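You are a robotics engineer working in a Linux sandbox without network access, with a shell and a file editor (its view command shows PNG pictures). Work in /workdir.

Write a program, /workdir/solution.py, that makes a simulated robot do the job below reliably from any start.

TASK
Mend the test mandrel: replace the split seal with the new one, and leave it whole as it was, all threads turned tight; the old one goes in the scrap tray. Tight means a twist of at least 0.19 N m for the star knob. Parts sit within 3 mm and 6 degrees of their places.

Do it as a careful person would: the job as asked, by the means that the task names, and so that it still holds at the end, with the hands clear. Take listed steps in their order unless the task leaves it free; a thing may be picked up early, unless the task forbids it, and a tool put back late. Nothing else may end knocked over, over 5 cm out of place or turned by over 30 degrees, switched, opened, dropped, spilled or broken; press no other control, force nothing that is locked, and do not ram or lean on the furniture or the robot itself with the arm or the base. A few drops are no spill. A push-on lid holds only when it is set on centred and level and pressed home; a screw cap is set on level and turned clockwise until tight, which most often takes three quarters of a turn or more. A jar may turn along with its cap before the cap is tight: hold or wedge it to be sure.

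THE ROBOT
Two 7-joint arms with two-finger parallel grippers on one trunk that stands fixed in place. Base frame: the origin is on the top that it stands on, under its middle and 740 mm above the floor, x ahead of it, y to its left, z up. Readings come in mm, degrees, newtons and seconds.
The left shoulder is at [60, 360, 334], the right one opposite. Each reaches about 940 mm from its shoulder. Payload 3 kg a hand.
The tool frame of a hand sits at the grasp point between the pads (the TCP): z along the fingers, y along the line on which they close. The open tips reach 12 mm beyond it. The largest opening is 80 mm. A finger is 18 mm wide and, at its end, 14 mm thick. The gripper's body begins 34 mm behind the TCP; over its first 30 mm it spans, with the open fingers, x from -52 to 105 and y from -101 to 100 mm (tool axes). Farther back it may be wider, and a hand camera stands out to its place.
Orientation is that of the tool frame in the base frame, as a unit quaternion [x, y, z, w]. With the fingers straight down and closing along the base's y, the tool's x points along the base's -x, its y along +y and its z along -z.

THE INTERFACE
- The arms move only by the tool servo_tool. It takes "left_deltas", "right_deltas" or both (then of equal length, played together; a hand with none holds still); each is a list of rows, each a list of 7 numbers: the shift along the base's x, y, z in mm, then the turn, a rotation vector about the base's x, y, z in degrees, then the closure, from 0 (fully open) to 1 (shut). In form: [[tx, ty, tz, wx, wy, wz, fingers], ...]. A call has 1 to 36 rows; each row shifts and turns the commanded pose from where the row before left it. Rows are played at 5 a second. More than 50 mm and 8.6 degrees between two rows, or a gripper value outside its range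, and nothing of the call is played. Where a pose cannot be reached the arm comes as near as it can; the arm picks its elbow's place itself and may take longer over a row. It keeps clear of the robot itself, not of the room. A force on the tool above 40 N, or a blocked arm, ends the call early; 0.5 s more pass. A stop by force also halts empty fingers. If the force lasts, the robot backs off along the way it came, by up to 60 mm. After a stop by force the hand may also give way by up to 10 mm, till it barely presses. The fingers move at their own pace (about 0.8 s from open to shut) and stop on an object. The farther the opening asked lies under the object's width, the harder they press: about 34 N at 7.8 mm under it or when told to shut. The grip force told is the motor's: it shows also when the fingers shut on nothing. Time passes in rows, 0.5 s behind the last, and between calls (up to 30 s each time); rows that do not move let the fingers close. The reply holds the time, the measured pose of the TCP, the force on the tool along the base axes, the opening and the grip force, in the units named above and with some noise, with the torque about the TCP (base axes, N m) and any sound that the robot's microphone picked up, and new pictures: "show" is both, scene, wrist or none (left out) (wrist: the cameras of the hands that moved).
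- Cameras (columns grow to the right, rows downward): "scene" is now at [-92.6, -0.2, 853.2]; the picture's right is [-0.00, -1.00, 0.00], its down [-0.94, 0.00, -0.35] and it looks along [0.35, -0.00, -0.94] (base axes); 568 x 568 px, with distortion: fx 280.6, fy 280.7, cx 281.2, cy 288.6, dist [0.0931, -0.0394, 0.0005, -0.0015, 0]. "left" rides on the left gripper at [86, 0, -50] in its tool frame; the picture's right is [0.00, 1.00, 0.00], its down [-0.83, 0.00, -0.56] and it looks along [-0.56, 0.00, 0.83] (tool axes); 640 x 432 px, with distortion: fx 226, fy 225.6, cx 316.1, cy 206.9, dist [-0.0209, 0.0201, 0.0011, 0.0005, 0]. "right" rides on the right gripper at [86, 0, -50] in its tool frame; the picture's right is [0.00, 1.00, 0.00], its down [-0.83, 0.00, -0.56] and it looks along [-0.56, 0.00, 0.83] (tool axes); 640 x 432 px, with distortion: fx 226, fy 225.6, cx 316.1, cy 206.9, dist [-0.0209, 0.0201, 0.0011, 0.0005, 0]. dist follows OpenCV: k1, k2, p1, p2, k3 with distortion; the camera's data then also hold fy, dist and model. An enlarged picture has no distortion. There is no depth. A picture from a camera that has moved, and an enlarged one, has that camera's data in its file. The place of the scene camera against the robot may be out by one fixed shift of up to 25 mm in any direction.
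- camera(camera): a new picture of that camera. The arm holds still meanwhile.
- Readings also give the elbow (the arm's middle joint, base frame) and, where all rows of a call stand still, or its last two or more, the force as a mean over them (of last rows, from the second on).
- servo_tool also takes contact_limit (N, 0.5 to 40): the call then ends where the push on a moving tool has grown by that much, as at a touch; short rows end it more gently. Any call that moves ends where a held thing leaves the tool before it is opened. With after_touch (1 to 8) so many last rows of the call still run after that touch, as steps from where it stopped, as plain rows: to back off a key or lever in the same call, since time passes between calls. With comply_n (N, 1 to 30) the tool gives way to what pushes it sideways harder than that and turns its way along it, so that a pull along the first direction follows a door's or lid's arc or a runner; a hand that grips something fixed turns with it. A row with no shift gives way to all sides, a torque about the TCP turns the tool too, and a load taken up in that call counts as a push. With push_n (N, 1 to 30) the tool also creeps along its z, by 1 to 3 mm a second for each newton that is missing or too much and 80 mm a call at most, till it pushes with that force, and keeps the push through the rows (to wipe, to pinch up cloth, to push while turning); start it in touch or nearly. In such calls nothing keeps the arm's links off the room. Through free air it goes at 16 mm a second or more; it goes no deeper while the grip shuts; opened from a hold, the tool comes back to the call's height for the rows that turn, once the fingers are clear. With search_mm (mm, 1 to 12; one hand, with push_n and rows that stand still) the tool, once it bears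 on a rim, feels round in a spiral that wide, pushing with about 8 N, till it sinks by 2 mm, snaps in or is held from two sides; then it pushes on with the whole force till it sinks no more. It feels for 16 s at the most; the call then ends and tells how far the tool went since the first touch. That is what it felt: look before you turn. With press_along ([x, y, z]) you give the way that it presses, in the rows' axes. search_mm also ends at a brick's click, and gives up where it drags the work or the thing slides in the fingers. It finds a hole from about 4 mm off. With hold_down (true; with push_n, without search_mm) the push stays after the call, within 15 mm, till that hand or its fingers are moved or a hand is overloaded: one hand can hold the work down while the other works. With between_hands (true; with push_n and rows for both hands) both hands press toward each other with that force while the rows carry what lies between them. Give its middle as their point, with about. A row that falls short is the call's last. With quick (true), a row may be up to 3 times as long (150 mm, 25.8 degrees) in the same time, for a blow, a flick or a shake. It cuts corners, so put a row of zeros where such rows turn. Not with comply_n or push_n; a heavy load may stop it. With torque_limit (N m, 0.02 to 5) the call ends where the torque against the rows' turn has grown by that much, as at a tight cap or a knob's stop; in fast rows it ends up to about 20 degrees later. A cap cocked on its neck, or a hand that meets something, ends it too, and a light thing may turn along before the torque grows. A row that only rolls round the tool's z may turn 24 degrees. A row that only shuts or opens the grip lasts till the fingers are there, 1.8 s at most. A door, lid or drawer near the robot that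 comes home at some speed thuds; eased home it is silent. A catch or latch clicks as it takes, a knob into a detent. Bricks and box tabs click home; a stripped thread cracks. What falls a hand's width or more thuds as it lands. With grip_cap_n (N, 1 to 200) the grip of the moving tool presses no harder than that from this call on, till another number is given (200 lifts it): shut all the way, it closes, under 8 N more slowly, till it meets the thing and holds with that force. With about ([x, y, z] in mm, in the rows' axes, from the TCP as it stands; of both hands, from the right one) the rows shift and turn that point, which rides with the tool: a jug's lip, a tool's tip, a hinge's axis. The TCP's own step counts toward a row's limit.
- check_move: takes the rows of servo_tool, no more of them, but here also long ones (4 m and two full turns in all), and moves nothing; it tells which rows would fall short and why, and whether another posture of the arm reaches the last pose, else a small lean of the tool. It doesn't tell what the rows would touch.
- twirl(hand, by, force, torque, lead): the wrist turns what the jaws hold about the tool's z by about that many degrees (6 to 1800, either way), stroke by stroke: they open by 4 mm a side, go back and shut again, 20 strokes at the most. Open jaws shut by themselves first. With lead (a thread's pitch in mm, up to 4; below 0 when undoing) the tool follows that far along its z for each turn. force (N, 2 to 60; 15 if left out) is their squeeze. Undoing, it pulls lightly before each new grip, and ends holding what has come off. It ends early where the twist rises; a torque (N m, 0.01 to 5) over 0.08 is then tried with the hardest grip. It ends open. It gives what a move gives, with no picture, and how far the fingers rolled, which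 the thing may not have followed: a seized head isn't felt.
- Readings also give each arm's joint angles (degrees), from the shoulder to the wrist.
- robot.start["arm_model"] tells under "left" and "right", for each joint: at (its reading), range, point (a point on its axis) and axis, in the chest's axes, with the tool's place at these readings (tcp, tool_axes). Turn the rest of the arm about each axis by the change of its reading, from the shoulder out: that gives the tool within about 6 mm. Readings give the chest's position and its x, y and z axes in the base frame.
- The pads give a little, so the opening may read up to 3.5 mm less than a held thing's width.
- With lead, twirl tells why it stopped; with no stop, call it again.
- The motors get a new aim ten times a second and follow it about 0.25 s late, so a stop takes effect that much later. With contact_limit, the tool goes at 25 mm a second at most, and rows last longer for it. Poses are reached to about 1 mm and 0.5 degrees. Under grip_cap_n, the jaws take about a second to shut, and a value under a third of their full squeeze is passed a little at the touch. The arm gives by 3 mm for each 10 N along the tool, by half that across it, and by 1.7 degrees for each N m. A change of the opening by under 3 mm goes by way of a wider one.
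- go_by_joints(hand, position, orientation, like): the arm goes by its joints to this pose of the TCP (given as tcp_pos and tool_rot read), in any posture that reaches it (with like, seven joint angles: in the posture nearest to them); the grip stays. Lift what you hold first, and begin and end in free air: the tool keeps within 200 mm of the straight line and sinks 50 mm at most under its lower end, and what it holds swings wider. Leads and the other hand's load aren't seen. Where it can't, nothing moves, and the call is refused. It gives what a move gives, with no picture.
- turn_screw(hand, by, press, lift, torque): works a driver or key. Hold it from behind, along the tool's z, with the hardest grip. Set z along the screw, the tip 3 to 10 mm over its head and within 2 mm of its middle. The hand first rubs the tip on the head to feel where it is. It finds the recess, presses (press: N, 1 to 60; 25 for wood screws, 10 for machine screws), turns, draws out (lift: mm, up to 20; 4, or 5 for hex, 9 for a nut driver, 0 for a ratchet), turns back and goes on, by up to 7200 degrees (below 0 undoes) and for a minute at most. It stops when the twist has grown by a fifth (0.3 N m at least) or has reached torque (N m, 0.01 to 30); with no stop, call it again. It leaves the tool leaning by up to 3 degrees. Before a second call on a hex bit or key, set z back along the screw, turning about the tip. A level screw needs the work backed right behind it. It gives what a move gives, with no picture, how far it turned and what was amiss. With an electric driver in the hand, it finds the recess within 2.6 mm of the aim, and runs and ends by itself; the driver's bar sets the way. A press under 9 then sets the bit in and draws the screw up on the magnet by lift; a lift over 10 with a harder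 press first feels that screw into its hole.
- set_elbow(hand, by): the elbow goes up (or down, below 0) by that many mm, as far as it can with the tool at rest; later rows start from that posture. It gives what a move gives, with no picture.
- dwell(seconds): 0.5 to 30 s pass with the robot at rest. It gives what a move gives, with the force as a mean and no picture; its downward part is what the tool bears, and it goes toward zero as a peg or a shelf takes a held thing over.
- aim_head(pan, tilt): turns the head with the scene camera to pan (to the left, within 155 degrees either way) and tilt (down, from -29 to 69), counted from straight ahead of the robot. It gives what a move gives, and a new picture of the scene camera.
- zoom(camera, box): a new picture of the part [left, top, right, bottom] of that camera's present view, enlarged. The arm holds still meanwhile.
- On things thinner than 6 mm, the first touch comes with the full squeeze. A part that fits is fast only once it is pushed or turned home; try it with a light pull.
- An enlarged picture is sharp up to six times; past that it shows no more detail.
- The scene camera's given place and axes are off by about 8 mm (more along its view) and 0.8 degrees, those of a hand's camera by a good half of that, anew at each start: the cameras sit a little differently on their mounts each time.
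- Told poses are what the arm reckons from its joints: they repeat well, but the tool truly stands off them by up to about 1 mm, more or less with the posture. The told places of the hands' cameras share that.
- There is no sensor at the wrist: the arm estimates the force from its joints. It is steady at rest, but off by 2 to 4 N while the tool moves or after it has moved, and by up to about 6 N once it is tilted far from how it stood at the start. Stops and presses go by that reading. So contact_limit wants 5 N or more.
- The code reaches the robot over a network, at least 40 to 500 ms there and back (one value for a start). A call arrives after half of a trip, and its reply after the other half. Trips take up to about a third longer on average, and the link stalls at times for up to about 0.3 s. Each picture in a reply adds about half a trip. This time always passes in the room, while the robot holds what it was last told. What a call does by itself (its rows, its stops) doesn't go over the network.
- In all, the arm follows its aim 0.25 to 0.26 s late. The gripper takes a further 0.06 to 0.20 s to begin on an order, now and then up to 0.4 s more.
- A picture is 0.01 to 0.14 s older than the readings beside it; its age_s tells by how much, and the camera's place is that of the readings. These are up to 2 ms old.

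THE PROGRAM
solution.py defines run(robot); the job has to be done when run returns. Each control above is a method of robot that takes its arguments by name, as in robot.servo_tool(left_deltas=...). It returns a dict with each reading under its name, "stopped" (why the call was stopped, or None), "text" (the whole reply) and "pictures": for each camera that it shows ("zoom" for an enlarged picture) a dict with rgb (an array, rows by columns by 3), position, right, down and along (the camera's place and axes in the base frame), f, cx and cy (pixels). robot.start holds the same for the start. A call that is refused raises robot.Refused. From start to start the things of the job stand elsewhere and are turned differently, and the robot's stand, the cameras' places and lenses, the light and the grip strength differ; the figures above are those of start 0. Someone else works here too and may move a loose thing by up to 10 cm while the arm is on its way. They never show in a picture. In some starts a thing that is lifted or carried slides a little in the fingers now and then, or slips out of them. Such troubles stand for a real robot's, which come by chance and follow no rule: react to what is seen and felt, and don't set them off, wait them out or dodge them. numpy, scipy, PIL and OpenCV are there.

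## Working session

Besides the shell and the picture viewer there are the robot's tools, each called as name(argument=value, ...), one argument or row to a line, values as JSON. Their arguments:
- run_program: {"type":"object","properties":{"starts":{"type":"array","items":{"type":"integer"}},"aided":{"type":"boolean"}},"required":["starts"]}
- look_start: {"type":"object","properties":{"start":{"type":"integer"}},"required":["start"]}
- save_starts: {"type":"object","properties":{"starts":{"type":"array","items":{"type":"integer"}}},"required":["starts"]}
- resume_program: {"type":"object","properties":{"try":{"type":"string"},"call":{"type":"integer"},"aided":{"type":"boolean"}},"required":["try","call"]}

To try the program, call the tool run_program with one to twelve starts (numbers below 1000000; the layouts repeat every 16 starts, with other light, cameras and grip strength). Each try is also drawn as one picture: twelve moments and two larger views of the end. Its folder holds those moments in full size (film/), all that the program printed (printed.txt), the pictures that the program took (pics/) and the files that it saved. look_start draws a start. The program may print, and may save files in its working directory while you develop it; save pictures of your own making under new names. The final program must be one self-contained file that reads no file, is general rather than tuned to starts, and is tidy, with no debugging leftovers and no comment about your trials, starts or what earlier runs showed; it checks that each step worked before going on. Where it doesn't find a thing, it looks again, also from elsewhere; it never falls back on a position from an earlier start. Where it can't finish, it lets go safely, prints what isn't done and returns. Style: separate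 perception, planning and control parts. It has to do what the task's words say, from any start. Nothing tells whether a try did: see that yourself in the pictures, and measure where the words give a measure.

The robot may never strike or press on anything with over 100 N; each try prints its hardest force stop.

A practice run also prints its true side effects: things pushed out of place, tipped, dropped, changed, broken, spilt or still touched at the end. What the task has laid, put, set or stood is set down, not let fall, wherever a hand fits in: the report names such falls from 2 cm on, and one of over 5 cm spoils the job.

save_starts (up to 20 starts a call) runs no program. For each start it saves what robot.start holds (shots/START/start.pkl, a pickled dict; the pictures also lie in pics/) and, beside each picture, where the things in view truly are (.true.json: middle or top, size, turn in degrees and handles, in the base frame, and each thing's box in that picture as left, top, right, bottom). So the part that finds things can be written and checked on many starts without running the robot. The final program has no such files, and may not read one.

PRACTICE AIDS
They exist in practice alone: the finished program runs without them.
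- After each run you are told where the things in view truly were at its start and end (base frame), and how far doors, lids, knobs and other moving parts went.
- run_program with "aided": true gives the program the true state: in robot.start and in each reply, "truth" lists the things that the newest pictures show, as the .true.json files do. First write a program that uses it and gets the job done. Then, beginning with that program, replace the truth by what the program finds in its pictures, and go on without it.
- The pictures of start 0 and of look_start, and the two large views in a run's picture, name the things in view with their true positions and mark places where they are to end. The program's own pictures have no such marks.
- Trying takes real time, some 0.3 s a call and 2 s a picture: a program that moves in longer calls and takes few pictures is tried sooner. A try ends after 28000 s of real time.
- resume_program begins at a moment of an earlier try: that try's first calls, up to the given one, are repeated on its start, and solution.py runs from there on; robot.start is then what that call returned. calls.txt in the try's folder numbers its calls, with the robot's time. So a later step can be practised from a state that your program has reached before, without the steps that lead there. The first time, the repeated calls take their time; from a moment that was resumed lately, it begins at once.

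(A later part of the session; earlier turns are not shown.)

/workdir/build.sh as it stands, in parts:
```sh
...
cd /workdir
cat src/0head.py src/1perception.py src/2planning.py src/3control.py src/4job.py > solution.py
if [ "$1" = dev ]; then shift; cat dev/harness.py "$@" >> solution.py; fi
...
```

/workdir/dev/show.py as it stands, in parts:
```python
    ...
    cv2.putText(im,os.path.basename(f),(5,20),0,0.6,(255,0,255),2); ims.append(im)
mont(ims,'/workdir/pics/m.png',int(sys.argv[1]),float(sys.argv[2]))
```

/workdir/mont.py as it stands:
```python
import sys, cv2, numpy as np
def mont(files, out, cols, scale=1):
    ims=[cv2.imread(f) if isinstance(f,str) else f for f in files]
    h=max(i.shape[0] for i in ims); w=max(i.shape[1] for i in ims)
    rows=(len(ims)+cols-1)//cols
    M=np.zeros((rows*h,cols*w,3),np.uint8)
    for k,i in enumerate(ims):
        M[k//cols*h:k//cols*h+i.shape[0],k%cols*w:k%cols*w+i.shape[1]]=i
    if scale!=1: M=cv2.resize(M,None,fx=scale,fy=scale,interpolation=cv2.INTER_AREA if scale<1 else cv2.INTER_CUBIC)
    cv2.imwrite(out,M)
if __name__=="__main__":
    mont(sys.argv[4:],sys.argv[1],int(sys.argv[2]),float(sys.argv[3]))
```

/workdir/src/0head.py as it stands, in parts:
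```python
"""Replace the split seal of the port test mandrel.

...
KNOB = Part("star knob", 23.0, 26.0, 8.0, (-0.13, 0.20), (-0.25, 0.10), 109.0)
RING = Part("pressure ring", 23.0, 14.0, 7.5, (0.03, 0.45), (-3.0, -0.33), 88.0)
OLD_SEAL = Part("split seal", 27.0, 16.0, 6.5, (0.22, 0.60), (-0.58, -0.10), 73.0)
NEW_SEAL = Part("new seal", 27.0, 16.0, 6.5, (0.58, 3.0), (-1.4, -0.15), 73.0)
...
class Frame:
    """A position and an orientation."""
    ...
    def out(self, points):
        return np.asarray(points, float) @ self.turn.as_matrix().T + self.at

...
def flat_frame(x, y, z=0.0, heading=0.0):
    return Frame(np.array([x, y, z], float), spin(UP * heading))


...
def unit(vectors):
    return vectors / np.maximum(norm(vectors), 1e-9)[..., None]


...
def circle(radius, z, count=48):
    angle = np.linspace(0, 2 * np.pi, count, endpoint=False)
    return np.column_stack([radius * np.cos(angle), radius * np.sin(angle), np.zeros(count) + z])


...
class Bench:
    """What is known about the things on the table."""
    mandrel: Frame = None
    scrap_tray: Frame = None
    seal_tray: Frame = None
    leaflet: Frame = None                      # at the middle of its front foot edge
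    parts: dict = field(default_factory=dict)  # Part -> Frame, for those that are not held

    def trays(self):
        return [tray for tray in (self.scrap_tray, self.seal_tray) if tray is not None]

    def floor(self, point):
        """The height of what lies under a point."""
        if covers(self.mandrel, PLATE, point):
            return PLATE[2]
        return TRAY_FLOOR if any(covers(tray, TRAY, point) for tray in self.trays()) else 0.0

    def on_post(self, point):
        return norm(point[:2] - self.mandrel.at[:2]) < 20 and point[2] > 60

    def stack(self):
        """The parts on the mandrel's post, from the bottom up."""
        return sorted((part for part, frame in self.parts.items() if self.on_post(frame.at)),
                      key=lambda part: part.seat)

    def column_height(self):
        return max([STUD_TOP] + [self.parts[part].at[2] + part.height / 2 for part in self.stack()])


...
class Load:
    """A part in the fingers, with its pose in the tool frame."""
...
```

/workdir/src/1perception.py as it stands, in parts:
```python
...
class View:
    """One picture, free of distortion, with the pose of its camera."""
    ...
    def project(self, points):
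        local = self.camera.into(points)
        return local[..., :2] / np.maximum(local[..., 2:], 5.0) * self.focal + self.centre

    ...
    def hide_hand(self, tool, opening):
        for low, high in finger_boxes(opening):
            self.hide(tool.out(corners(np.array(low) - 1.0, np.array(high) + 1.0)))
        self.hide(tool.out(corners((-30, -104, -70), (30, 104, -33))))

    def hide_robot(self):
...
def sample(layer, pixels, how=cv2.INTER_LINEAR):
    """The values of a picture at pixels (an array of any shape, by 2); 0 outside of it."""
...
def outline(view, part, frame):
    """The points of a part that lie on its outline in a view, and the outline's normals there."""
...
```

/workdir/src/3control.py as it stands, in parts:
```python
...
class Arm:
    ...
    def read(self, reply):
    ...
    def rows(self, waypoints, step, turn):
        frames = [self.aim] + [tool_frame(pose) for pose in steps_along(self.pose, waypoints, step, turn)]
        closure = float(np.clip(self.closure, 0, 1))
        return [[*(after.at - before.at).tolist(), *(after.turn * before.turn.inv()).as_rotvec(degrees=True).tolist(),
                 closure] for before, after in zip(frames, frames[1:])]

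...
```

```bash
cd /workdir && cut -c1-250 runs/012_start0/log.txt | sed -n 1,95p
```

```text
   1    2.7     servo l 10  [504.4 359.1 616.1] [ 0.1 -0.1  0.1] F [0.  0.7 1.3] Tz -0.07 w 80.0 0.0 q [ -4 -15   4  93   1 102  -1]  
   2    5.7     go_by l 0 {'like': [70.0, 0.0, -70.0, 58.0, 0.0, 122.0, 0.0]} [512.2 359.9 716.7] [0.  0.1 0.2] F [0.2 1.1 1.2] Tz -0.29 w 80.0 0.1 q [ 57   0 -57  58   0 122   0]  
   3    8.7     servo r 11  [299.5 -59.9 400.4] [-0.4 33.8  0. ] F [2.2 0.9 3. ] Tz 0.19 w 80.0 0.0 q [ 29 -16   9 124  23  98  36]  
   3    8.7 > survey ((new seal))
   5   10.0     servo r 1  [299.9 -59.7 400.1] [-0.4 34.   0. ] F [1.9 0.9 3.4] Tz 0.26 w 80.0 0.1 q [ 29 -15   9 124  23  98  36]  
   6   10.0     camera {'camera': 'right'}
   8   13.0     servo r 7  [299.6 170.4 399.7] [-0.  34.  -0.1] F [ 2.1 -0.7  2.1] Tz 0.07 w 80.0 0.0 q [39 16 20 90 23 94 57]  
   9   13.0     camera {'camera': 'right'}
   9   13.0 = find_leaflet () <[301.  -22.9   0. ] tilt 0.0 head -2> 
   9   13.0 = find_plate () <[196.   82.3   0. ] tilt 0.0 head 0> 
   9   13.0 = find_tray (True) <[ 194.4 -164.4    0. ] tilt 0.0 head 0> 
   9   13.0 = find_tray (False) <[194.6 327.4   0. ] tilt 0.0 head -90> 
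   9   13.0 = fit_lying (new seal) (<[ 68.6 169.7  10.4] tilt 7.8 head 119>, 0.78)  TRUE [67.0, 168.0, 8.0] tilt 0
   9   13.0 = find_part (new seal) <[ 68.6 169.7  10.4] tilt 7.8 head 119>  TRUE [67.0, 168.0, 8.0] tilt 0
  11   21.1     servo r 10  [195.6  81.8 165.3] [32.9  0.  -0.1] F [0.8 0.6 1.6] Tz -0.01 w 80.0 0.0 q [ 46   2  26 144  -2  34  42]  
  12   21.1     zoom {'camera': 'right', 'box': [218, 58, 417, 289]}
  14   27.9     servo r 26  [195.6  82.2 165.3] [-147.     0.2    0.1] F [ 1.6  1.6 -0.5] Tz -0.09 w 80.0 0.1 q [  39    2   33  144   -3   34 -138]  
  15   27.9     zoom {'camera': 'right', 'box': [217, 58, 417, 288]}
  17   32.3     servo r 14  [195.8  82.2 165.4] [122.8   0.3  -0. ] F [ 0.1 -0.8 -0.2] Tz -0.06 w 80.0 0.0 q [ 42   2  31 144  -2  34 -48]  
  18   32.3     zoom {'camera': 'right', 'box': [225, 52, 416, 288]}
  18   32.3 = calibrate (star knob) ([-0.6  0.1 -7.1  0.  -0.1 -0.1], <[195.1  80.8   0. ] tilt 0.0 head 0>)  TRUE [195.0, 80.0, 109.0] tilt 0
  18   32.3 > move (star knob, method)
  18   32.3 > pick (star knob, [195.1  80.8 109. ])
  18   32.3 > use (right)
  18   32.3 > approach (star knob)
  19   34.4     servo r 1  [195.8  82.2 165.4] [122.9   0.2   0. ] F [ 0.3 -0.3 -0.1] Tz -0.08 w 80.0 0.1 q [ 42   2  31 144  -2  34 -48]  
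  20   34.4 = find_route (([195.1  80.8 117.  123.    0. ])) ([195.1  80.8 117.  123.    0. ], ([196.   82.3 165.  122.9   0. ], [195.1  80.8 145.  123.    0. ], [195.1  80.8 145.  123.    0. ])) 
  21   35.9     servo r 2  [194.6  80.6 145.6] [123.    0.2   0.1] F [1.2 0.7 0.1] Tz 0.07 w 80.0 0.0 q [ 42   6  30 145  -6  31 -46]  
  22   36.9     servo r 1  [194.6  80.6 145.5] [122.9   0.2   0. ] F [ 1.4  0.2 -0.3] Tz 0.07 w 80.0 0.0 q [ 42   6  30 145  -6  31 -46]  
  23   36.9     zoom {'camera': 'right', 'box': [228, 158, 406, 343]}
  23   36.9 = fit_on_post (star knob) (<[194.9  80.7 108.9] tilt 0.0 head 30>, 1.00)  TRUE [195.0, 80.0, 109.0] tilt 0
  23   36.9 = approach (star knob) [194.9  80.7 116.9 123.    0. ]  TRUE [195.0, 80.0, 109.0] tilt 0
  24   39.0     servo r 1  [194.6  80.6 145.5] [122.9   0.2   0. ] F [ 1.5  0.5 -0.1] Tz 0.03 w 53.0 0.0 q [ 42   6  30 145  -6  31 -46]  
  25   40.0     servo r 1  [194.7  80.6 141.2] [122.9   0.2   0. ] F [0.5 0.7 0.6] Tz 0.07 w 53.0 0.0 q [ 42   6  30 145  -6  30 -45]  
  26   42.4     servo r 8 {'contact_limit': 8} [194.8  80.4 116.7] [122.9   0.2   0.1] F [ 1.5  0.6 -0.1] Tz 0.13 w 53.0 0.0 q [ 46  10  25 145 -10  26 -43]  
  27   44.1     servo r 1  [195.   80.5 116.8] [122.9   0.2   0. ] F [1.  1.1 0.1] Tz 0.05 w 45.2 34.0 q [ 46  10  25 145 -10  26 -43]  
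  27   44.1 > unscrew ([194.9  80.7 116.9 123.    0. ])
  28   76.8     twirl r 0 {'by': -360, 'force': 25, 'lead': -1.5} [195.3  79.6 118. ] [-57.5  -0.    0.2] F [ 0.9 -0.4 -0.7] Tz 0.09 w 68.5 0.0 q [   9   19   60  144  -34   31 -206]  ['fingers rolled: -360.0']
  29   77.8     servo r 1  [195.   80.7 117.9] [-57.5   0.    0.3] F [ 0.  -0.6 -0.8] Tz 0.0 w 68.5 0.1 q [   8   20   61  143  -35   32 -204]  
  30  112.8     twirl r 0 {'by': -360, 'force': 25, 'lead': -1.5} [195.   80.3 119.5] [-57.5  -0.2   0.4] F [ 0.5 -0.1  0.4] Tz 0.18 w 68.5 0.1 q [   3   23   65  143  -41   34 -200]  ['fingers rolled: -360.0']
  31  113.8     servo r 1  [195.   80.3 119.6] [-57.5   0.    0. ] F [0.3 0.8 0.8] Tz 0.09 w 68.5 0.1 q [   2   25   66  142  -42   35 -200]  
  32  149.7     twirl r 0 {'by': -360, 'force': 25, 'lead': -1.5} [195.4  79.7 121.1] [-57.5  -0.1   0.1] F [-1.   1.4 -0.5] Tz 0.1 w 68.5 0.1 q [  -1   27   69  142  -46   37 -197]  ['fingers rolled: -360.0']
  33  150.7     servo r 1  [195.2  80.8 121.2] [-57.5  -0.1   0.1] F [-1.   1.3 -0.1] Tz 0.0 w 68.5 0.1 q [  -1   27   69  142  -46   37 -197]  
  34  185.6     twirl r 0 {'by': -360, 'force': 25, 'lead': -1.5} [195.1  79.8 121.5] [-57.1  -0.3   0.2] F [ 0.4  0.2 -0.9] Tz 0.1 w 68.8 0.1 q [  -3   30   71  142  -49   39 -196]  ['fingers rolled: -360.0']
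  35  186.6     servo r 1  [195.3  80.9 121.5] [-57.1   0.   -0.4] F [ 0.6 -0.3 -0.6] Tz -0.03 w 68.8 0.0 q [  -3   30   71  141  -49   39 -196]  
  36  220.9     twirl r 0 {'by': -360, 'force': 25, 'lead': -1.5} [195.5  79.5 122.4] [-56.4  -0.2  -0.1] F [-0.5  1.6 -0.4] Tz -0.05 w 69.6 0.0 q [  -5   32   73  141  -51   41 -195]  ['fingers rolled: -360.0']
  37  221.9     servo r 1  [194.8  80.7 122.3] [-56.4  -0.2  -0.1] F [ 0.7  1.2 -0.1] Tz -0.09 w 69.6 0.1 q [  -4   32   72  141  -51   41 -195]  
  38  257.1     twirl r 0 {'by': -360, 'force': 25, 'lead': -1.5} [194.9  80.1 123.5] [-56.2   0.    0.3] F [ 0.6  0.6 -1.3] Tz -0.06 w 69.6 0.1 q [  -6   34   74  141  -53   42 -194]  ['fingers rolled: -360.0']
  39  258.1     servo r 1  [194.9  80.1 123.5] [-56.2   0.    0.3] F [ 0.4  0.3 -1.2] Tz -0.04 w 69.6 0.1 q [  -6   34   74  141  -53   42 -194]  
  40  276.6     twirl r 0 {'by': -360, 'force': 25, 'lead': -1.5} [195.4  80.1 129.1] [-56.4  -0.1   0.2] F [ 0.1  0.5 -1.6] Tz 0.0 w 45.6 20.4 q [  -7   34   75  141  -53   43 -194] it has come off its thread and is still held ['fingers rolled: -180
  41  277.6     servo r 1  [195.4  80.1 129. ] [-56.4  -0.1   0.2] F [ 0.3  0.7 -1.6] Tz 0.01 w 45.4 33.5 q [  -7   34   75  141  -53   43 -194]  
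  42  279.7     servo r 6 {'contact_limit': 22} [196.   79.4 156.9] [-56.4  -0.1   0.2] F [ 0.5  1.6 -1.4] Tz 0.11 w 45.4 33.1 q [ -13   33   83  142  -50   46 -196]  
  42  279.7 > lay_down (function)
  43  279.7 = find_route (generator) ([200.2 -40.2  20.9 131.4   0.2], ([195.4  80.1 157.1 303.6  -0.1], [200.  -40.  145.  131.4   0.2], [200.2 -40.2  62.9 131.4   0.2])) 
  44  285.7     servo r 24  [200.5 -39.9 145.4] [131.9   0.2  -0.1] F [1.3 2.1 0.3] Tz -0.05 w 45.4 33.6 q [-67  18 126 164 -30  30 -45]  
  45  285.7     camera {'camera': 'right'}
  45  285.7 = find_leaflet () <[301.  -22.9   0. ] tilt 0.0 head -2> 
  45  285.7 = find_tray (True) <[ 195.  -169.4    0. ] tilt 0.0 head 0> 
  45  285.7 = find_tray (False) <[193.8 326.2   0. ] tilt 0.0 head -90> 
  45  285.7 = fit_lying (new seal) (<[ 68.6 169.7   8. ] tilt 0.0 head 0>, 0.00)  TRUE [67.0, 168.0, 8.0] tilt 0
  45  285.7 = find_part (new seal) None  TRUE [67.0, 168.0, 8.0] tilt 0
  46  288.7     servo r 3  [200.3 -39.8  63.1] [131.5  -0.   -0.1] F [1.1 0.1 0.7] Tz 0.02 w 45.4 33.1 q [-63 -11 139 162  38  12 -92]  
  47  288.7     zoom {'camera': 'right', 'box': [221, 228, 409, 380]}
  47  288.7 = fit_held (star knob) (<[-0.3 -0.2  5.7] tilt 179.8 head -86>, 0.88) world <[200.3 -39.4  57.4] tilt 0.2 head 37> TRUE [201.0, -40.0, 57.0] tilt 0
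  48  291.9     servo r 8 {'contact_limit': 8} [200.2 -39.6  23.4] [131.3  -0.   -0.1] F [0.6 0.9 0.3] Tz 0.0 w 45.4 33.8 q [ -65  -24  146  155   69   14 -116]  
  49  293.8     servo r 6 {'contact_limit': 6} [200.4 -40.7  19. ] [131.3   0.    0. ] F [1.  0.2 0.7] Tz 0.12 w 45.4 32.9 q [ -59  -27  142  154   75   17 -120] stopped in row 6 (right hand): the force on the tool changed by as much as was asked; th
  49  293.8 > release ()
  50  295.0     servo r 1  [200.5 -40.7  19. ] [131.3   0.    0. ] F [0.9 0.5 0.1] Tz 0.11 w 53.4 0.1 q [ -59  -27  142  154   75   17 -120]  
  51  296.6     servo r 4  [199.9 -40.3  61.2] [131.3   0.    0. ] F [ 1.5  2.3 -1.3] Tz 0.08 w 53.4 0.1 q [ -48  -17  127  160   54   17 -104]  
  52  297.8     servo r 1  [200.  -40.2  61.1] [131.3   0.    0. ] F [ 1.5  2.5 -1.2] Tz 0.16 w 80.0 0.1 q [ -48  -17  127  160   54   17 -104]  
  53  297.8     zoom {'camera': 'right', 'box': [232, 148, 400, 323]}
  53  297.8 = fit_lying (star knob) (<[200.1 -39.6  13.1] tilt 0.0 head 37>, 0.91)  TRUE [201.0, -41.0, 13.0] tilt 0
  53  297.8 > move (pressure ring, method)
  53  297.8 > pick (pressure ring, [195.1  80.8  88. ])
  53  297.8 > use (right)
  53  297.8 > approach (pressure ring)
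  54  299.4     servo r 1  [200.  -40.2  61.1] [131.3   0.    0. ] F [ 1.8  2.2 -1.1] Tz 0.15 w 80.0 0.1 q [ -48  -17  127  160   54   17 -104]  
  55  299.4 = find_route (([195.1  80.8  95.5 123.    0. ])) ([195.1  80.8  95.5 123.    0. ], ([200.4 -40.7 145.  131.3   0. ], [195.1  80.8 145.  123.    0. ], [195.1  80.8 139.  123.    0. ])) 
  56  302.3     servo r 7  [195.8  81.8 145.4] [123.3   0.2   0.1] F [0.4 0.2 0.1] Tz 0.01 w 80.0 0.2 q [-31 -20 107 143  33  36 -74]  
  57  303.3     servo r 1  [195.   81.3 138.7] [123.3   0.1   0.1] F [0.4 1.7 0.5] Tz 0.06 w 80.0 0.1 q [-32 -20 109 143  35  35 -75]  
  58  303.3     zoom {'camera': 'right', 'box': [236, 146, 400, 318]}
  58  303.3 = fit_on_post (pressure ring) (<[195.   80.9  87.8] tilt 0.0 head -11>, 1.00)  TRUE [195.0, 80.0, 88.0] tilt 0
  58  303.3 = approach (pressure ring) [195.   80.9  95.3 123.    0. ]  TRUE [195.0, 80.0, 88.0] tilt 0
  59  305.2     servo r 1  [194.9  81.3 138.7] [123.3   0.1   0.1] F [0.2 1.4 0.2] Tz 0.05 w 53.0 0.1 q [-32 -20 109 143  35  35 -75]  
  60  306.4     servo r 2  [195.2  81.5 119.6] [123.3   0.1   0.1] F [0.6 1.3 0.3] Tz -0.03 w 53.0 0.0 q [-38 -23 116 143  39  34 -78]  
  61  308.9     servo r 8 {'contact_limit': 8} [195.2  81.2  95.2] [123.3   0.1   0.1] F [-0.7  1.8  0.8] Tz 0.17 w 53.0 0.1 q [-44 -26 123 142  45  32 -82]  
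  62  310.8     servo r 1  [195.   81.1  95.3] [123.3   0.1   0.1] F [-0.8  1.9  0.9] Tz 0.08 w 45.6 34.2 q [-44 -26 123 142  45  32 -82]  
  63  313.4     servo r 9 {'contact_limit': 22} [194.5  81.7 139.2] [123.4   0.1   0.1] F [ 1.4  0.7 -2.4] Tz 0.06 w 45.6 33.9 q [-32 -20 109 143  34  35 -75]  
  63  313.4 > lay_down (function)
  64  313.4 = find_route (generator) ([250.2 210.1  14.2  16.6   0. ], ([195.   80.9 145.  123.    0. ], [250.3 210.1 145.   16.6   0. ], [250.2 210.1  56.2  16.6   0. ])) 
  65  318.0     servo r 16  [250.7 211.  145.1] [16.9 -0.1  0.1] F [-0.8  1.4 -2. ] Tz 0.11 w 45.5 33.7 q [-52 -45 118 113  50  54  24]  
  66  318.0     camera {'camera': 'right'}
  66  318.0 = find_leaflet () <[301.  -22.9   0. ] tilt 0.0 head -2> 
  66  318.0 = find_tray (True) None 
  66  318.0 = find_tray (False) <[205.  318.6   0. ] tilt 0.0 head 0> 
```

View /workdir/runs/012_start0/film.png

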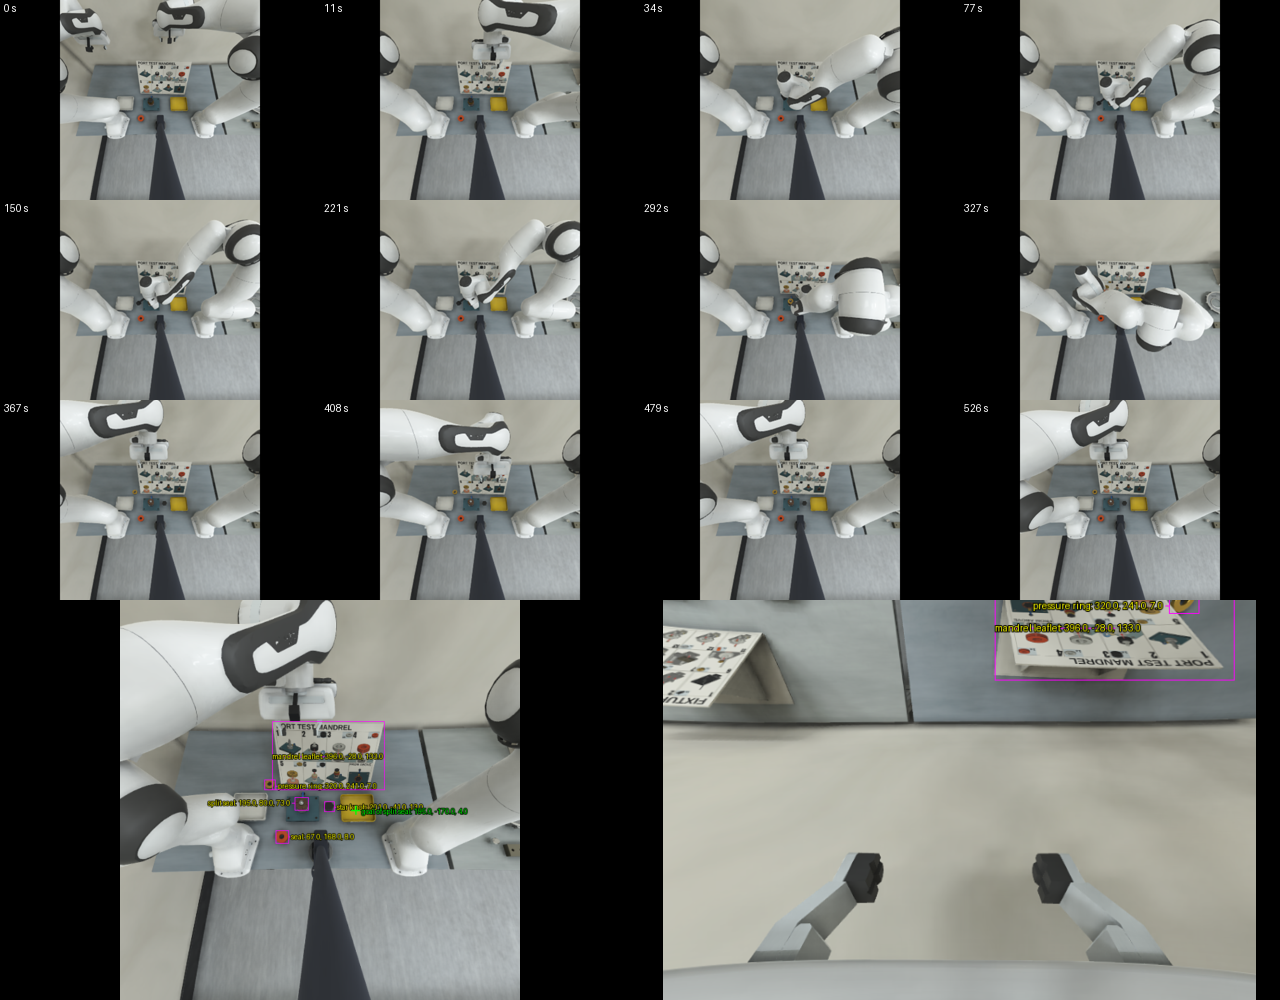

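```bash
cd /workdir && cat > dev/lg.sh <<'EOF'
#!/bin/sh
# lg.sh RUN from to [all]
awk -v a=$2 -v b=$3 '$1>=a && $1<=b' runs/$1/log.txt | if [ -n "$4" ]; then cat; else grep -v -E '^ *[0-9]+ +[0-9.]+ +(servo|dwell).*\]  $|zoom|camera|find_route|> (use|move|approach|release)'; fi | sed -e 's/  */ /g; s/\[ /[/g; s/the force on the tool changed by as much as was asked.*/TOUCH/; s/contact_limit/cl/' | cut -c1-${W:-190}
EOF
chmod +x dev/lg.sh; dev/lg.sh 012_start0 66 140
cat > dev/off.py <<'EOF'
import sys,pickle,time,glob; sys.path.insert(0,'/workdir')
from mont import mont
exec(''.join(open(f'/workdir/src/{n}.py').read() for n in ('0head','1perception','2planning','3control','4job')))
np.set_printoptions(suppress=True,precision=2,linewidth=200)
N={KNOB:'star knob',RING:'pressure ring',OLD_SEAL:'split seal',NEW_SEAL:'seal'}
BY={p.name:p for p in N}
def load(f): return pickle.load(open(f,'rb'))
def FR(t): return None if t is None else Frame(np.array(t[0]),Rotation.from_quat(t[1]))
def bench_of(s): return Bench(*[FR(s[k]) for k in ('mandrel','scrap_tray','seal_tray','leaflet')],{BY[k]:FR(v) for k,v in s['parts'].items()})
def V(f,mount=None,robot=False):
    d=load(f); pic=dict(d['pic'])
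    if pic['rgb'].ndim<3: pic['rgb']=cv2.imdecode(pic['rgb'],1)
    v=View(pic,d.get('mount',np.zeros(6)) if mount is None else mount); v.tool=Frame(d['tcp'],Rotation.from_quat(d['rot'])); v.hide_hand(v.tool,d['width'])
    if robot: v.hide_robot()
    v.T={t['name']:t for t in d['truth']}; v.raw=pic['rgb']; v.d=d
    if 'state' in d: v.bench=bench_of(d['state']); l=d['state']['load']; v.load=l and Load(BY[l[0]],FR(l[1]))
    return v
def P(run,n,**k): return V(f'/workdir/runs/{run}/p{n:03d}.pkl',**k)
def draw(v,pts=(),col=(0,255,0),mask=True):
    im=np.ascontiguousarray(v.raw[...,::-1]).astype(np.uint8)
    if mask: im[v.clear==0]=im[v.clear==0]*[1,.8,.8]
    for p in pts:
        for q in v.project(p): cv2.circle(im,tuple(np.round(np.clip(q,-9,9999)*8).astype(int)),6,col,-1,cv2.LINE_AA,3)
    return im
def ol(v,part,f): return f.out(outline(v,part,f)[0])
if __name__=="__main__" and len(sys.argv)>3 and sys.argv[0].endswith('off.py'):
    ims=[];run=None
    for a in sys.argv[3:]:
        if a.isdigit(): im=draw(P(run,int(a)),mask=False); cv2.putText(im,f'{run} {a}',(4,16),0,.55,(255,0,255),2); ims.append(im)
        else: run=a
    mont(ims,'/workdir/pics/m.png',int(sys.argv[1]),float(sys.argv[2]))
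EOF
ls runs/012_start0/*.pkl | tr '\n' ' ' | sed 's|runs/012_start0/||g'
```

```text
 66 318.0 = find_leaflet () <[301. -22.9 0. ] tilt 0.0 head -2> 
 66 318.0 = find_tray (True) None 
 66 318.0 = find_tray (False) <[205. 318.6 0. ] tilt 0.0 head 0> 
 66 318.0 = fit_lying (new seal) (<[68.6 169.7 8. ] tilt 0.0 head 0>, 0.00) TRUE [67.0, 168.0, 8.0] tilt 0
 66 318.0 = find_part (new seal) None TRUE [67.0, 168.0, 8.0] tilt 0
 66 318.0 = fit_lying (star knob) (<[200.1 -39.6 13. ] tilt 0.0 head 0>, 0.00) TRUE [201.0, -41.0, 13.0] tilt 0
 66 318.0 = fit_lying (star knob) (<[310.9 177.7 21.9] tilt 84.9 head 86>, 0.52) TRUE [201.0, -41.0, 13.0] tilt 0
 66 318.0 = fit_lying (star knob) (<[262.9 105.8 23.6] tilt 114.8 head -88>, 0.45) TRUE [201.0, -41.0, 13.0] tilt 0
 66 318.0 = fit_lying (star knob) (<[154.6 376.9 26.9] tilt 90.6 head -84>, 0.20) TRUE [201.0, -41.0, 13.0] tilt 0
 66 318.0 = find_part (star knob) None TRUE [201.0, -41.0, 13.0] tilt 0
 69 329.1 = find_leaflet () <[301. -22.9 0. ] tilt 0.0 head -2> 
 69 329.1 = find_tray (True) <[208.4 -175.4 0. ] tilt 0.0 head 26> 
 69 329.1 = find_tray (False) <[194.4 310. 0. ] tilt 0.0 head -90> 
 69 329.1 = fit_lying (new seal) (<[68.6 169.7 8. ] tilt 0.0 head 0>, 0.00) TRUE [67.0, 168.0, 8.0] tilt 0
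 69 329.1 = find_part (new seal) None TRUE [67.0, 168.0, 8.0] tilt 0
 69 329.1 = fit_lying (star knob) (<[200.7 -40.1 13. ] tilt 0.0 head -22>, 0.55) TRUE [201.0, -41.0, 13.0] tilt 0
 69 329.1 = find_part (star knob) None TRUE [201.0, -41.0, 13.0] tilt 0
 71 332.7 = fit_held (pressure ring) (<[1.6 0.1 7.6] tilt 179.8 head -46>, 0.96) world <[319.7 241.3 49. ] tilt 0.3 head -163> TRUE [320.0, 241.0, 49.0] tilt 0
 77 342.9 = fit_lying (pressure ring) (<[320.5 240.9 7. ] tilt 0.0 head -17>, 0.97) TRUE [320.0, 241.0, 7.0] tilt 0
 77 342.9 > pick (split seal, [208.4 -175.4 0. ])
 81 357.9 go_by r 0 {'like': [70.0, 0.0, -70.0, 58.0, 0.0, 122.0, 0.0]} [512.6 -360.5 716.9] [-0.2 0.2 -0. ] F [0.8 2.6 -0.5] Tz 0.05 w 79.5 0.1 q [38 0 -39 57 0 122 0] 
 83 362.2 go_by l 0 {'like': [0.0, 0.0, 0.0, 58.0, 0.0, 122.0, 0.0]} [512.8 359.6 716.7] [0.1 -0.1 -0.1] F [0.7 1.1 1.4] Tz -0.09 w 80.0 0.1 q [8 0 -8 58 0 122 0] 
 93 381.1 = calibrate (split seal) ([-1.4 0.6 4.2 0.2 -0. -0.1], <[195. 80.8 0. ] tilt 0.0 head -0>) TRUE [195.0, 80.0, 73.0] tilt 0
 98 385.9 = fit_on_post (split seal) (<[195.1 80.8 72.9] tilt 0.0 head 0>, 0.58) TRUE [195.0, 80.0, 73.0] tilt 0
 98 385.9 ! approach the split seal is not where it was
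 98 385.9 ! pick the split seal is not where it was
 98 385.9 ! move the split seal is not where it was
 98 385.9 > back_off ()
 102 389.8 = fit_on_post (split seal) (<[195.2 80.8 73. ] tilt 0.0 head -0>, 0.43) TRUE [195.0, 80.0, 73.0] tilt 0
 102 389.8 > survey ((split seal))
 108 398.4 = find_leaflet () <[301. -22.9 0. ] tilt 0.0 head -2> 
 108 398.4 = find_tray (True) <[193.6 -169.4 0. ] tilt 0.0 head 0> 
 108 398.4 = find_tray (False) <[204.6 319.8 0. ] tilt 0.0 head -0> 
 108 398.4 = find_part (star knob) <[200.2 -39.9 13. ] tilt 0.0 head -22> TRUE [201.0, -41.0, 13.0] tilt 0
 108 398.4 = find_part (pressure ring) <[320.2 242.2 7. ] tilt 0.0 head 28> TRUE [320.0, 241.0, 7.0] tilt 0
 108 398.4 = find_part (new seal) <[66.8 169.4 8.1] tilt 0.0 head -0> TRUE [67.0, 168.0, 8.0] tilt 0
 108 398.4 = find_part (split seal) None TRUE [195.0, 80.0, 73.0] tilt 0
 112 403.5 check left hand would fall short: row 3 (row 3: the arm is stretched; short by 66.0 mm and 0.0 degrees; no clear posture reaches the last pose from here; it does with the tool tur
 112 403.5 = find_leaflet () <[301. -22.9 0. ] tilt 0.0 head -2> 
 112 403.5 = find_tray (True) <[194.4 -167.4 0. ] tilt 0.0 head 0> 
 112 403.5 = find_tray (False) <[204.2 319.6 0. ] tilt 0.0 head 0> 
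 112 403.5 = find_part (star knob) <[200.4 -39.1 13. ] tilt 0.0 head -24> TRUE [201.0, -41.0, 13.0] tilt 0
 112 403.5 = find_part (pressure ring) <[319.5 241.4 7. ] tilt 0.0 head -0> TRUE [320.0, 241.0, 7.0] tilt 0
 112 403.5 = find_part (new seal) <[67.3 169.8 8. ] tilt 0.0 head -1> TRUE [67.0, 168.0, 8.0] tilt 0
 112 403.5 = find_part (split seal) None TRUE [195.0, 80.0, 73.0] tilt 0
 117 411.5 servo l 8 [466.7 -39.3 438.9] [-0.1 34.3 0.3] F [2.2 0.5 2.9] Tz -0.45 w 80.0 0.0 q [21 22 20 74 15 111 44] stopped in row 8 (left hand): the force on the tool passed its limit at
 117 411.5 ! survey the left arm was stopped: stopped in row 8 (left hand): the force on the tool passed its limit at 40 N (the readings are from after the stop); the commanded pose is now t
 117 411.5 ! move the left arm was stopped: stopped in row 8 (left hand): the force on the tool passed its limit at 40 N (the readings are from after the stop); the commanded pose is now the
 117 411.5 > back_off ()
 121 417.5 = fit_on_post (split seal) (<[195. 80.8 73.1] tilt 0.0 head 0>, 0.49) TRUE [195.0, 80.0, 73.0] tilt 0
 121 417.5 > survey ((split seal))
 127 426.1 = find_leaflet () <[301. -22.9 0. ] tilt 0.0 head -2> 
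 127 426.1 = find_tray (True) <[194. -169.4 0. ] tilt 0.0 head -0> 
 127 426.1 = find_tray (False) <[204.8 319.8 0. ] tilt 0.0 head -1> 
 127 426.1 = find_part (star knob) <[200.5 -39.8 13. ] tilt 0.0 head -23> TRUE [201.0, -41.0, 13.0] tilt 0
 127 426.1 = find_part (pressure ring) <[320.6 242.4 7. ] tilt 0.0 head -2> TRUE [320.0, 241.0, 7.0] tilt 0
 127 426.1 = find_part (new seal) <[67. 169.5 8.1] tilt 0.0 head 0> TRUE [67.0, 168.0, 8.0] tilt 0
 127 426.1 = find_part (split seal) None TRUE [195.0, 80.0, 73.0] tilt 0
 131 431.3 check left hand would fall short: row 3 (row 3: the arm is stretched; short by 66.0 mm and 0.0 degrees; no clear posture reaches the last pose from here; it does with the tool tur
 131 431.3 = find_leaflet () <[301. -22.9 0. ] tilt 0.0 head -2> 
 131 431.3 = find_tray (True) <[193.4 -167.2 0. ] tilt 0.0 head 0> 
 131 431.3 = find_tray (False) <[204. 320. 0.] tilt 0.0 head 0> 
 131 431.3 = find_part (star knob) <[199.9 -39.3 13. ] tilt 0.0 head -23> TRUE [201.0, -41.0, 13.0] tilt 0
 131 431.3 = find_part (pressure ring) <[319.6 241.5 7. ] tilt 0.0 head 37> TRUE [320.0, 241.0, 7.0] tilt 0
 131 431.3 = find_part (new seal) <[67. 169.7 8. ] tilt 0.0 head 11> TRUE [67.0, 168.0, 8.0] tilt 0
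 131 431.3 = find_part (split seal) None TRUE [195.0, 80.0, 73.0] tilt 0
 136 439.4 servo l 8 [467.9 -40.8 441.3] [0.1 33.8 -0.1] F [0.2 1.1 0.3] Tz -0.26 w 80.0 0.1 q [17 23 26 74 14 110 45] stopped in row 8 (left hand): the arm was blocked; the commanded pose i
 136 439.4 ! survey the left arm was stopped: stopped in row 8 (left hand): the arm was blocked; the commanded pose is now the measured one
 136 439.4 ! move the left arm was stopped: stopped in row 8 (left hand): the arm was blocked; the commanded pose is now the measured one
 136 439.4 > back_off ()
 140 445.4 = fit_on_post (split seal) (<[195.2 80.8 73.2] tilt 0.0 head 0>, 0.46) TRUE [195.0, 80.0, 73.0] tilt 0
 140 445.4 > survey ((split seal))
p006.pkl p009.pkl p012.pkl p015.pkl p018.pkl p023.pkl p045.pkl p047.pkl p053.pkl p058.pkl p066.pkl p069.pkl p071.pkl p077.pkl p087.pkl p090.pkl p093.pkl p098.pkl p102.pkl p105.pkl p108.pkl p111.pkl p115.pkl p121.pkl p124.pkl p127.pkl p130.pkl p134.pkl p140.pkl p143.pkl p146.pkl p149.pkl p153.pkl p159.pkl p162.pkl p165.pkl p168.pkl p172.pkl p178.pkl p181.pkl p184.pkl p187.pkl p191.pkl states.pkl 
```

```bash
cd /workdir && cat > dev/t7.py <<'EOF'
exec(open('dev/off.py').read())
ims=[]
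for n in (98,102):
    v=P('012_start0',n); f=flat_frame(195.1,80.8,73)
    ims.append(draw(v,[ol(v,OLD_SEAL,f)]))
    px=v.project(f.out(np.vstack([circle(r,8) for r in (18,22,25)])))
    print(np.percentile(sample(v.redness,px),[10,50,90]),np.percentile(sample(v.blueness,px),[10,50,90]),np.median(v.redness),np.median(v.blueness))
ims.append(draw(P('012_start0',69,robot=True)));ims.append(draw(P('012_start0',45,robot=True)))
mont(ims,'pics/m.png',2,0.8)
# colour casts over all saved starts, by the white of the robot's own fingers
o=[]
for s in range(32):
    d=load(f'shots/{s}/start.pkl')
    for h in ('left','right'):
        im=np.log(d['pictures'][h]['rgb'].astype(float)+8)
        p=np.vstack([im[375:395,120:140].reshape(-1,3),im[375:395,490:510].reshape(-1,3)]); m=np.median(p,0); o.append([m[0]-m[1],m[2]-m[1],np.exp(m[1])])
o=np.array(o);print(o.min(0),np.median(o,0),o.max(0))
M=load('dev/M2.pkl')
for s in M:
    v=V(f'runs/011_start{s}/05_knob.pkl',M[s][:6]); c=np.array(v.T['star knob']['centre'])*[1,1,0]+np.r_[M[s][6:8],0]
    u=unit((v.camera.at-c)*[1,1,0]); out=[]
    for r,z in ((25,81),(27,73),(23,88)):
        p=circle(r,z); p=p[p@u>0.3*r]+c; px=v.project(p); out+=[np.percentile(sample(v.redness,px),[15,85]),np.percentile(sample(v.blueness,px),[15,85])]
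    print(s,*out)
EOF
python3 dev/t7.py
```

```text
[-0.01  0.18  0.19] [-0.18 -0.15 -0.  ] -0.09390211 0.05600834
[0.11 0.18 0.19] [-0.18 -0.15 -0.07] -0.095516205 0.0579226
[-0.1  -0.13 95.  ] [  0.01  -0.06 124.5 ] [  0.08   0.01 189.  ]
0 [0.18 0.2 ] [-0.2  -0.18] [0.  0.2] [-0.22  0.  ] [0.12 0.15] [-0.65 -0.26]
1 [0.24 0.26] [-0.23 -0.19] [0.   0.26] [-0.24  0.  ] [0.17 0.22] [-0.65 -0.25]
3 [0.   0.29] [-0.24  0.  ] [0.   0.26] [-0.21  0.  ] [0.24 0.28] [-0.67 -0.26]
4 [0.18 0.21] [-0.21 -0.19] [0.   0.23] [-0.25  0.  ] [0.1  0.15] [-0.66 -0.21]
5 [0.   0.26] [-0.25  0.  ] [0.   0.18] [-0.18  0.  ] [0.16 0.21] [-0.64 -0.27]
6 [0.17 0.2 ] [-0.19 -0.16] [0.  0.2] [-0.23  0.  ] [0.09 0.13] [-0.63 -0.2 ]
7 [0.26 0.3 ] [-0.23 -0.19] [0.   0.29] [-0.24  0.  ] [0.21 0.26] [-0.68 -0.25]
8 [0.   0.22] [-0.23  0.  ] [0.   0.13] [-0.17  0.  ] [0.11 0.17] [-0.62 -0.22]
10 [0.23 0.25] [-0.23 -0.2 ] [0.   0.26] [-0.26  0.  ] [0.14 0.21] [-0.67 -0.25]
11 [0.23 0.25] [-0.22 -0.19] [-0.02  0.25] [-0.22  0.  ] [0.14 0.18] [-0.63 -0.15]
12 [0.26 0.28] [-0.26 -0.24] [0.   0.28] [-0.26  0.  ] [0.18 0.22] [-0.66 -0.23]
13 [0.19 0.24] [-0.2  -0.16] [0.   0.21] [-0.2  0. ] [0.13 0.17] [-0.61 -0.2 ]
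```

View /workdir/pics/m.png

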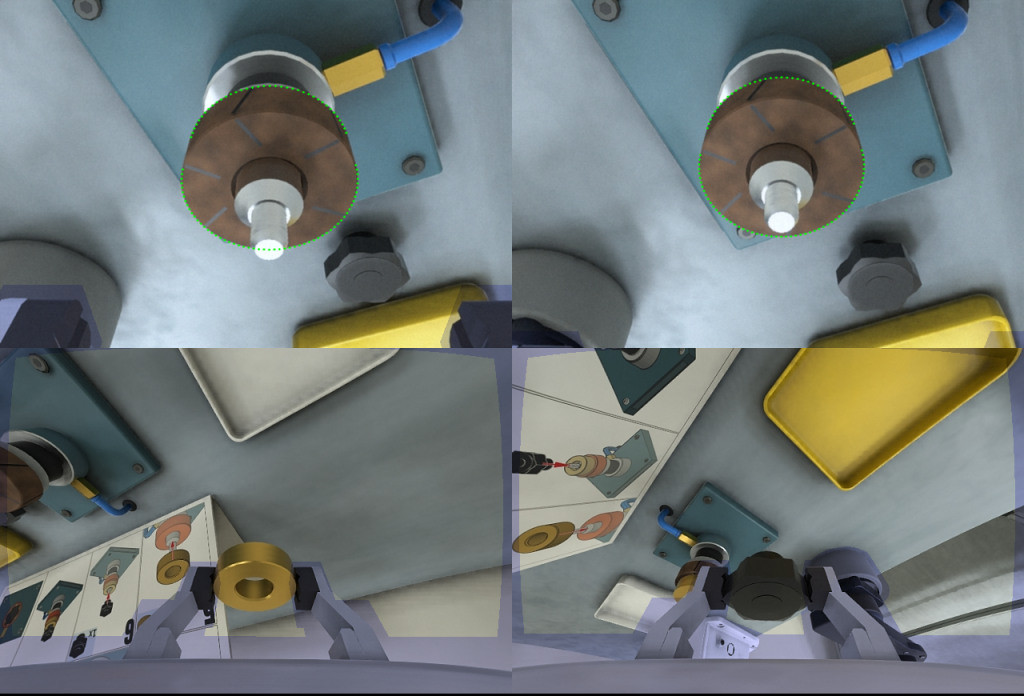

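```bash
cd /workdir && cat > dev/t8.py <<'EOF'
exec(open('dev/off.py').read())
M=load('dev/M2.pkl');rows=[]
def col(v,px): return [np.median(sample(v.redness,px)),np.median(sample(v.blueness,px))]
for s in M:
    v=V(f'runs/011_start{s}/04_cal.pkl',M[s][:6]); c=np.array(v.T['star knob']['centre'])*[1,1,0]+np.r_[M[s][6:8],0]
    u=unit((v.camera.at-c)*[1,1,0]); 
    def arc(r,z): p=circle(r,z); return v.project(p[p@u>0.3*r]+c)
    o=V(f'runs/011_start{s}/01_over.pkl',M[s][:6]); st=View(load(f'shots/{s}/start.pkl')['pictures']['right'],np.zeros(6))
    fing=np.array([(x,y) for x in list(range(120,140,2))+list(range(490,510,2)) for y in range(375,395,2)],float)
    palm=np.array([(x,y) for x in range(200,440,4) for y in range(418,428,2)],float)
    tab=o.project(np.array([(x,y,0) for x in range(100,300,10) for y in range(-100,400,10)],float))
    sl=o.project(circle(19,16)+np.r_[o.T['seal']['centre'][:2],0])
    rows.append([col(v,arc(25,81)),col(v,v.project(circle(12,122)+c)),col(v,arc(23,88)),col(o,sl),col(st,fing),col(st,palm),col(o,tab),[np.median(v.redness),np.median(v.blueness)],[np.median(st.redness),np.median(st.blueness)]])
R=np.array(rows); names='old knob ring new fing palm table zoommed startmed'.split()
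for i,n in enumerate(names): print(n,R[:,i].mean(0),R[:,i].std(0).round(3),'old-ref sd',(R[:,0]-R[:,i]).std(0)*100,'knob',(R[:,1]-R[:,i]).std(0)*100)
EOF
python3 dev/t8.py
```

```text
old [ 0.23 -0.21] [0.03 0.02] old-ref sd [0. 0.] knob [0.43 0.84]
knob [ 0.03 -0.07] [0.03 0.02] old-ref sd [0.43 0.84] knob [0. 0.]
ring [ 0.21 -0.48] [0.04 0.03] old-ref sd [1.35 2.25] knob [1.28 2.33]
new [ 0.8  -0.46] [0.05 0.05] old-ref sd [2.06 3.87] knob [2.17 4.06]
fing [ 0.01 -0.06] [0.03 0.02] old-ref sd [0.87 1.3 ] knob [0.75 0.84]
palm [ 0.03 -0.08] [0.03 0.02] old-ref sd [0.98 2.28] knob [0.72 1.8 ]
table [-0.03  0.  ] [0.03 0.02] old-ref sd [0.61 1.13] knob [0.32 0.45]
zoommed [-0.03 -0.  ] [0.03 0.02] old-ref sd [0.57 1.1 ] knob [0.35 0.32]
startmed [ 0.03 -0.08] [0.03 0.02] old-ref sd [0.98 1.59] knob [0.75 0.84]
```

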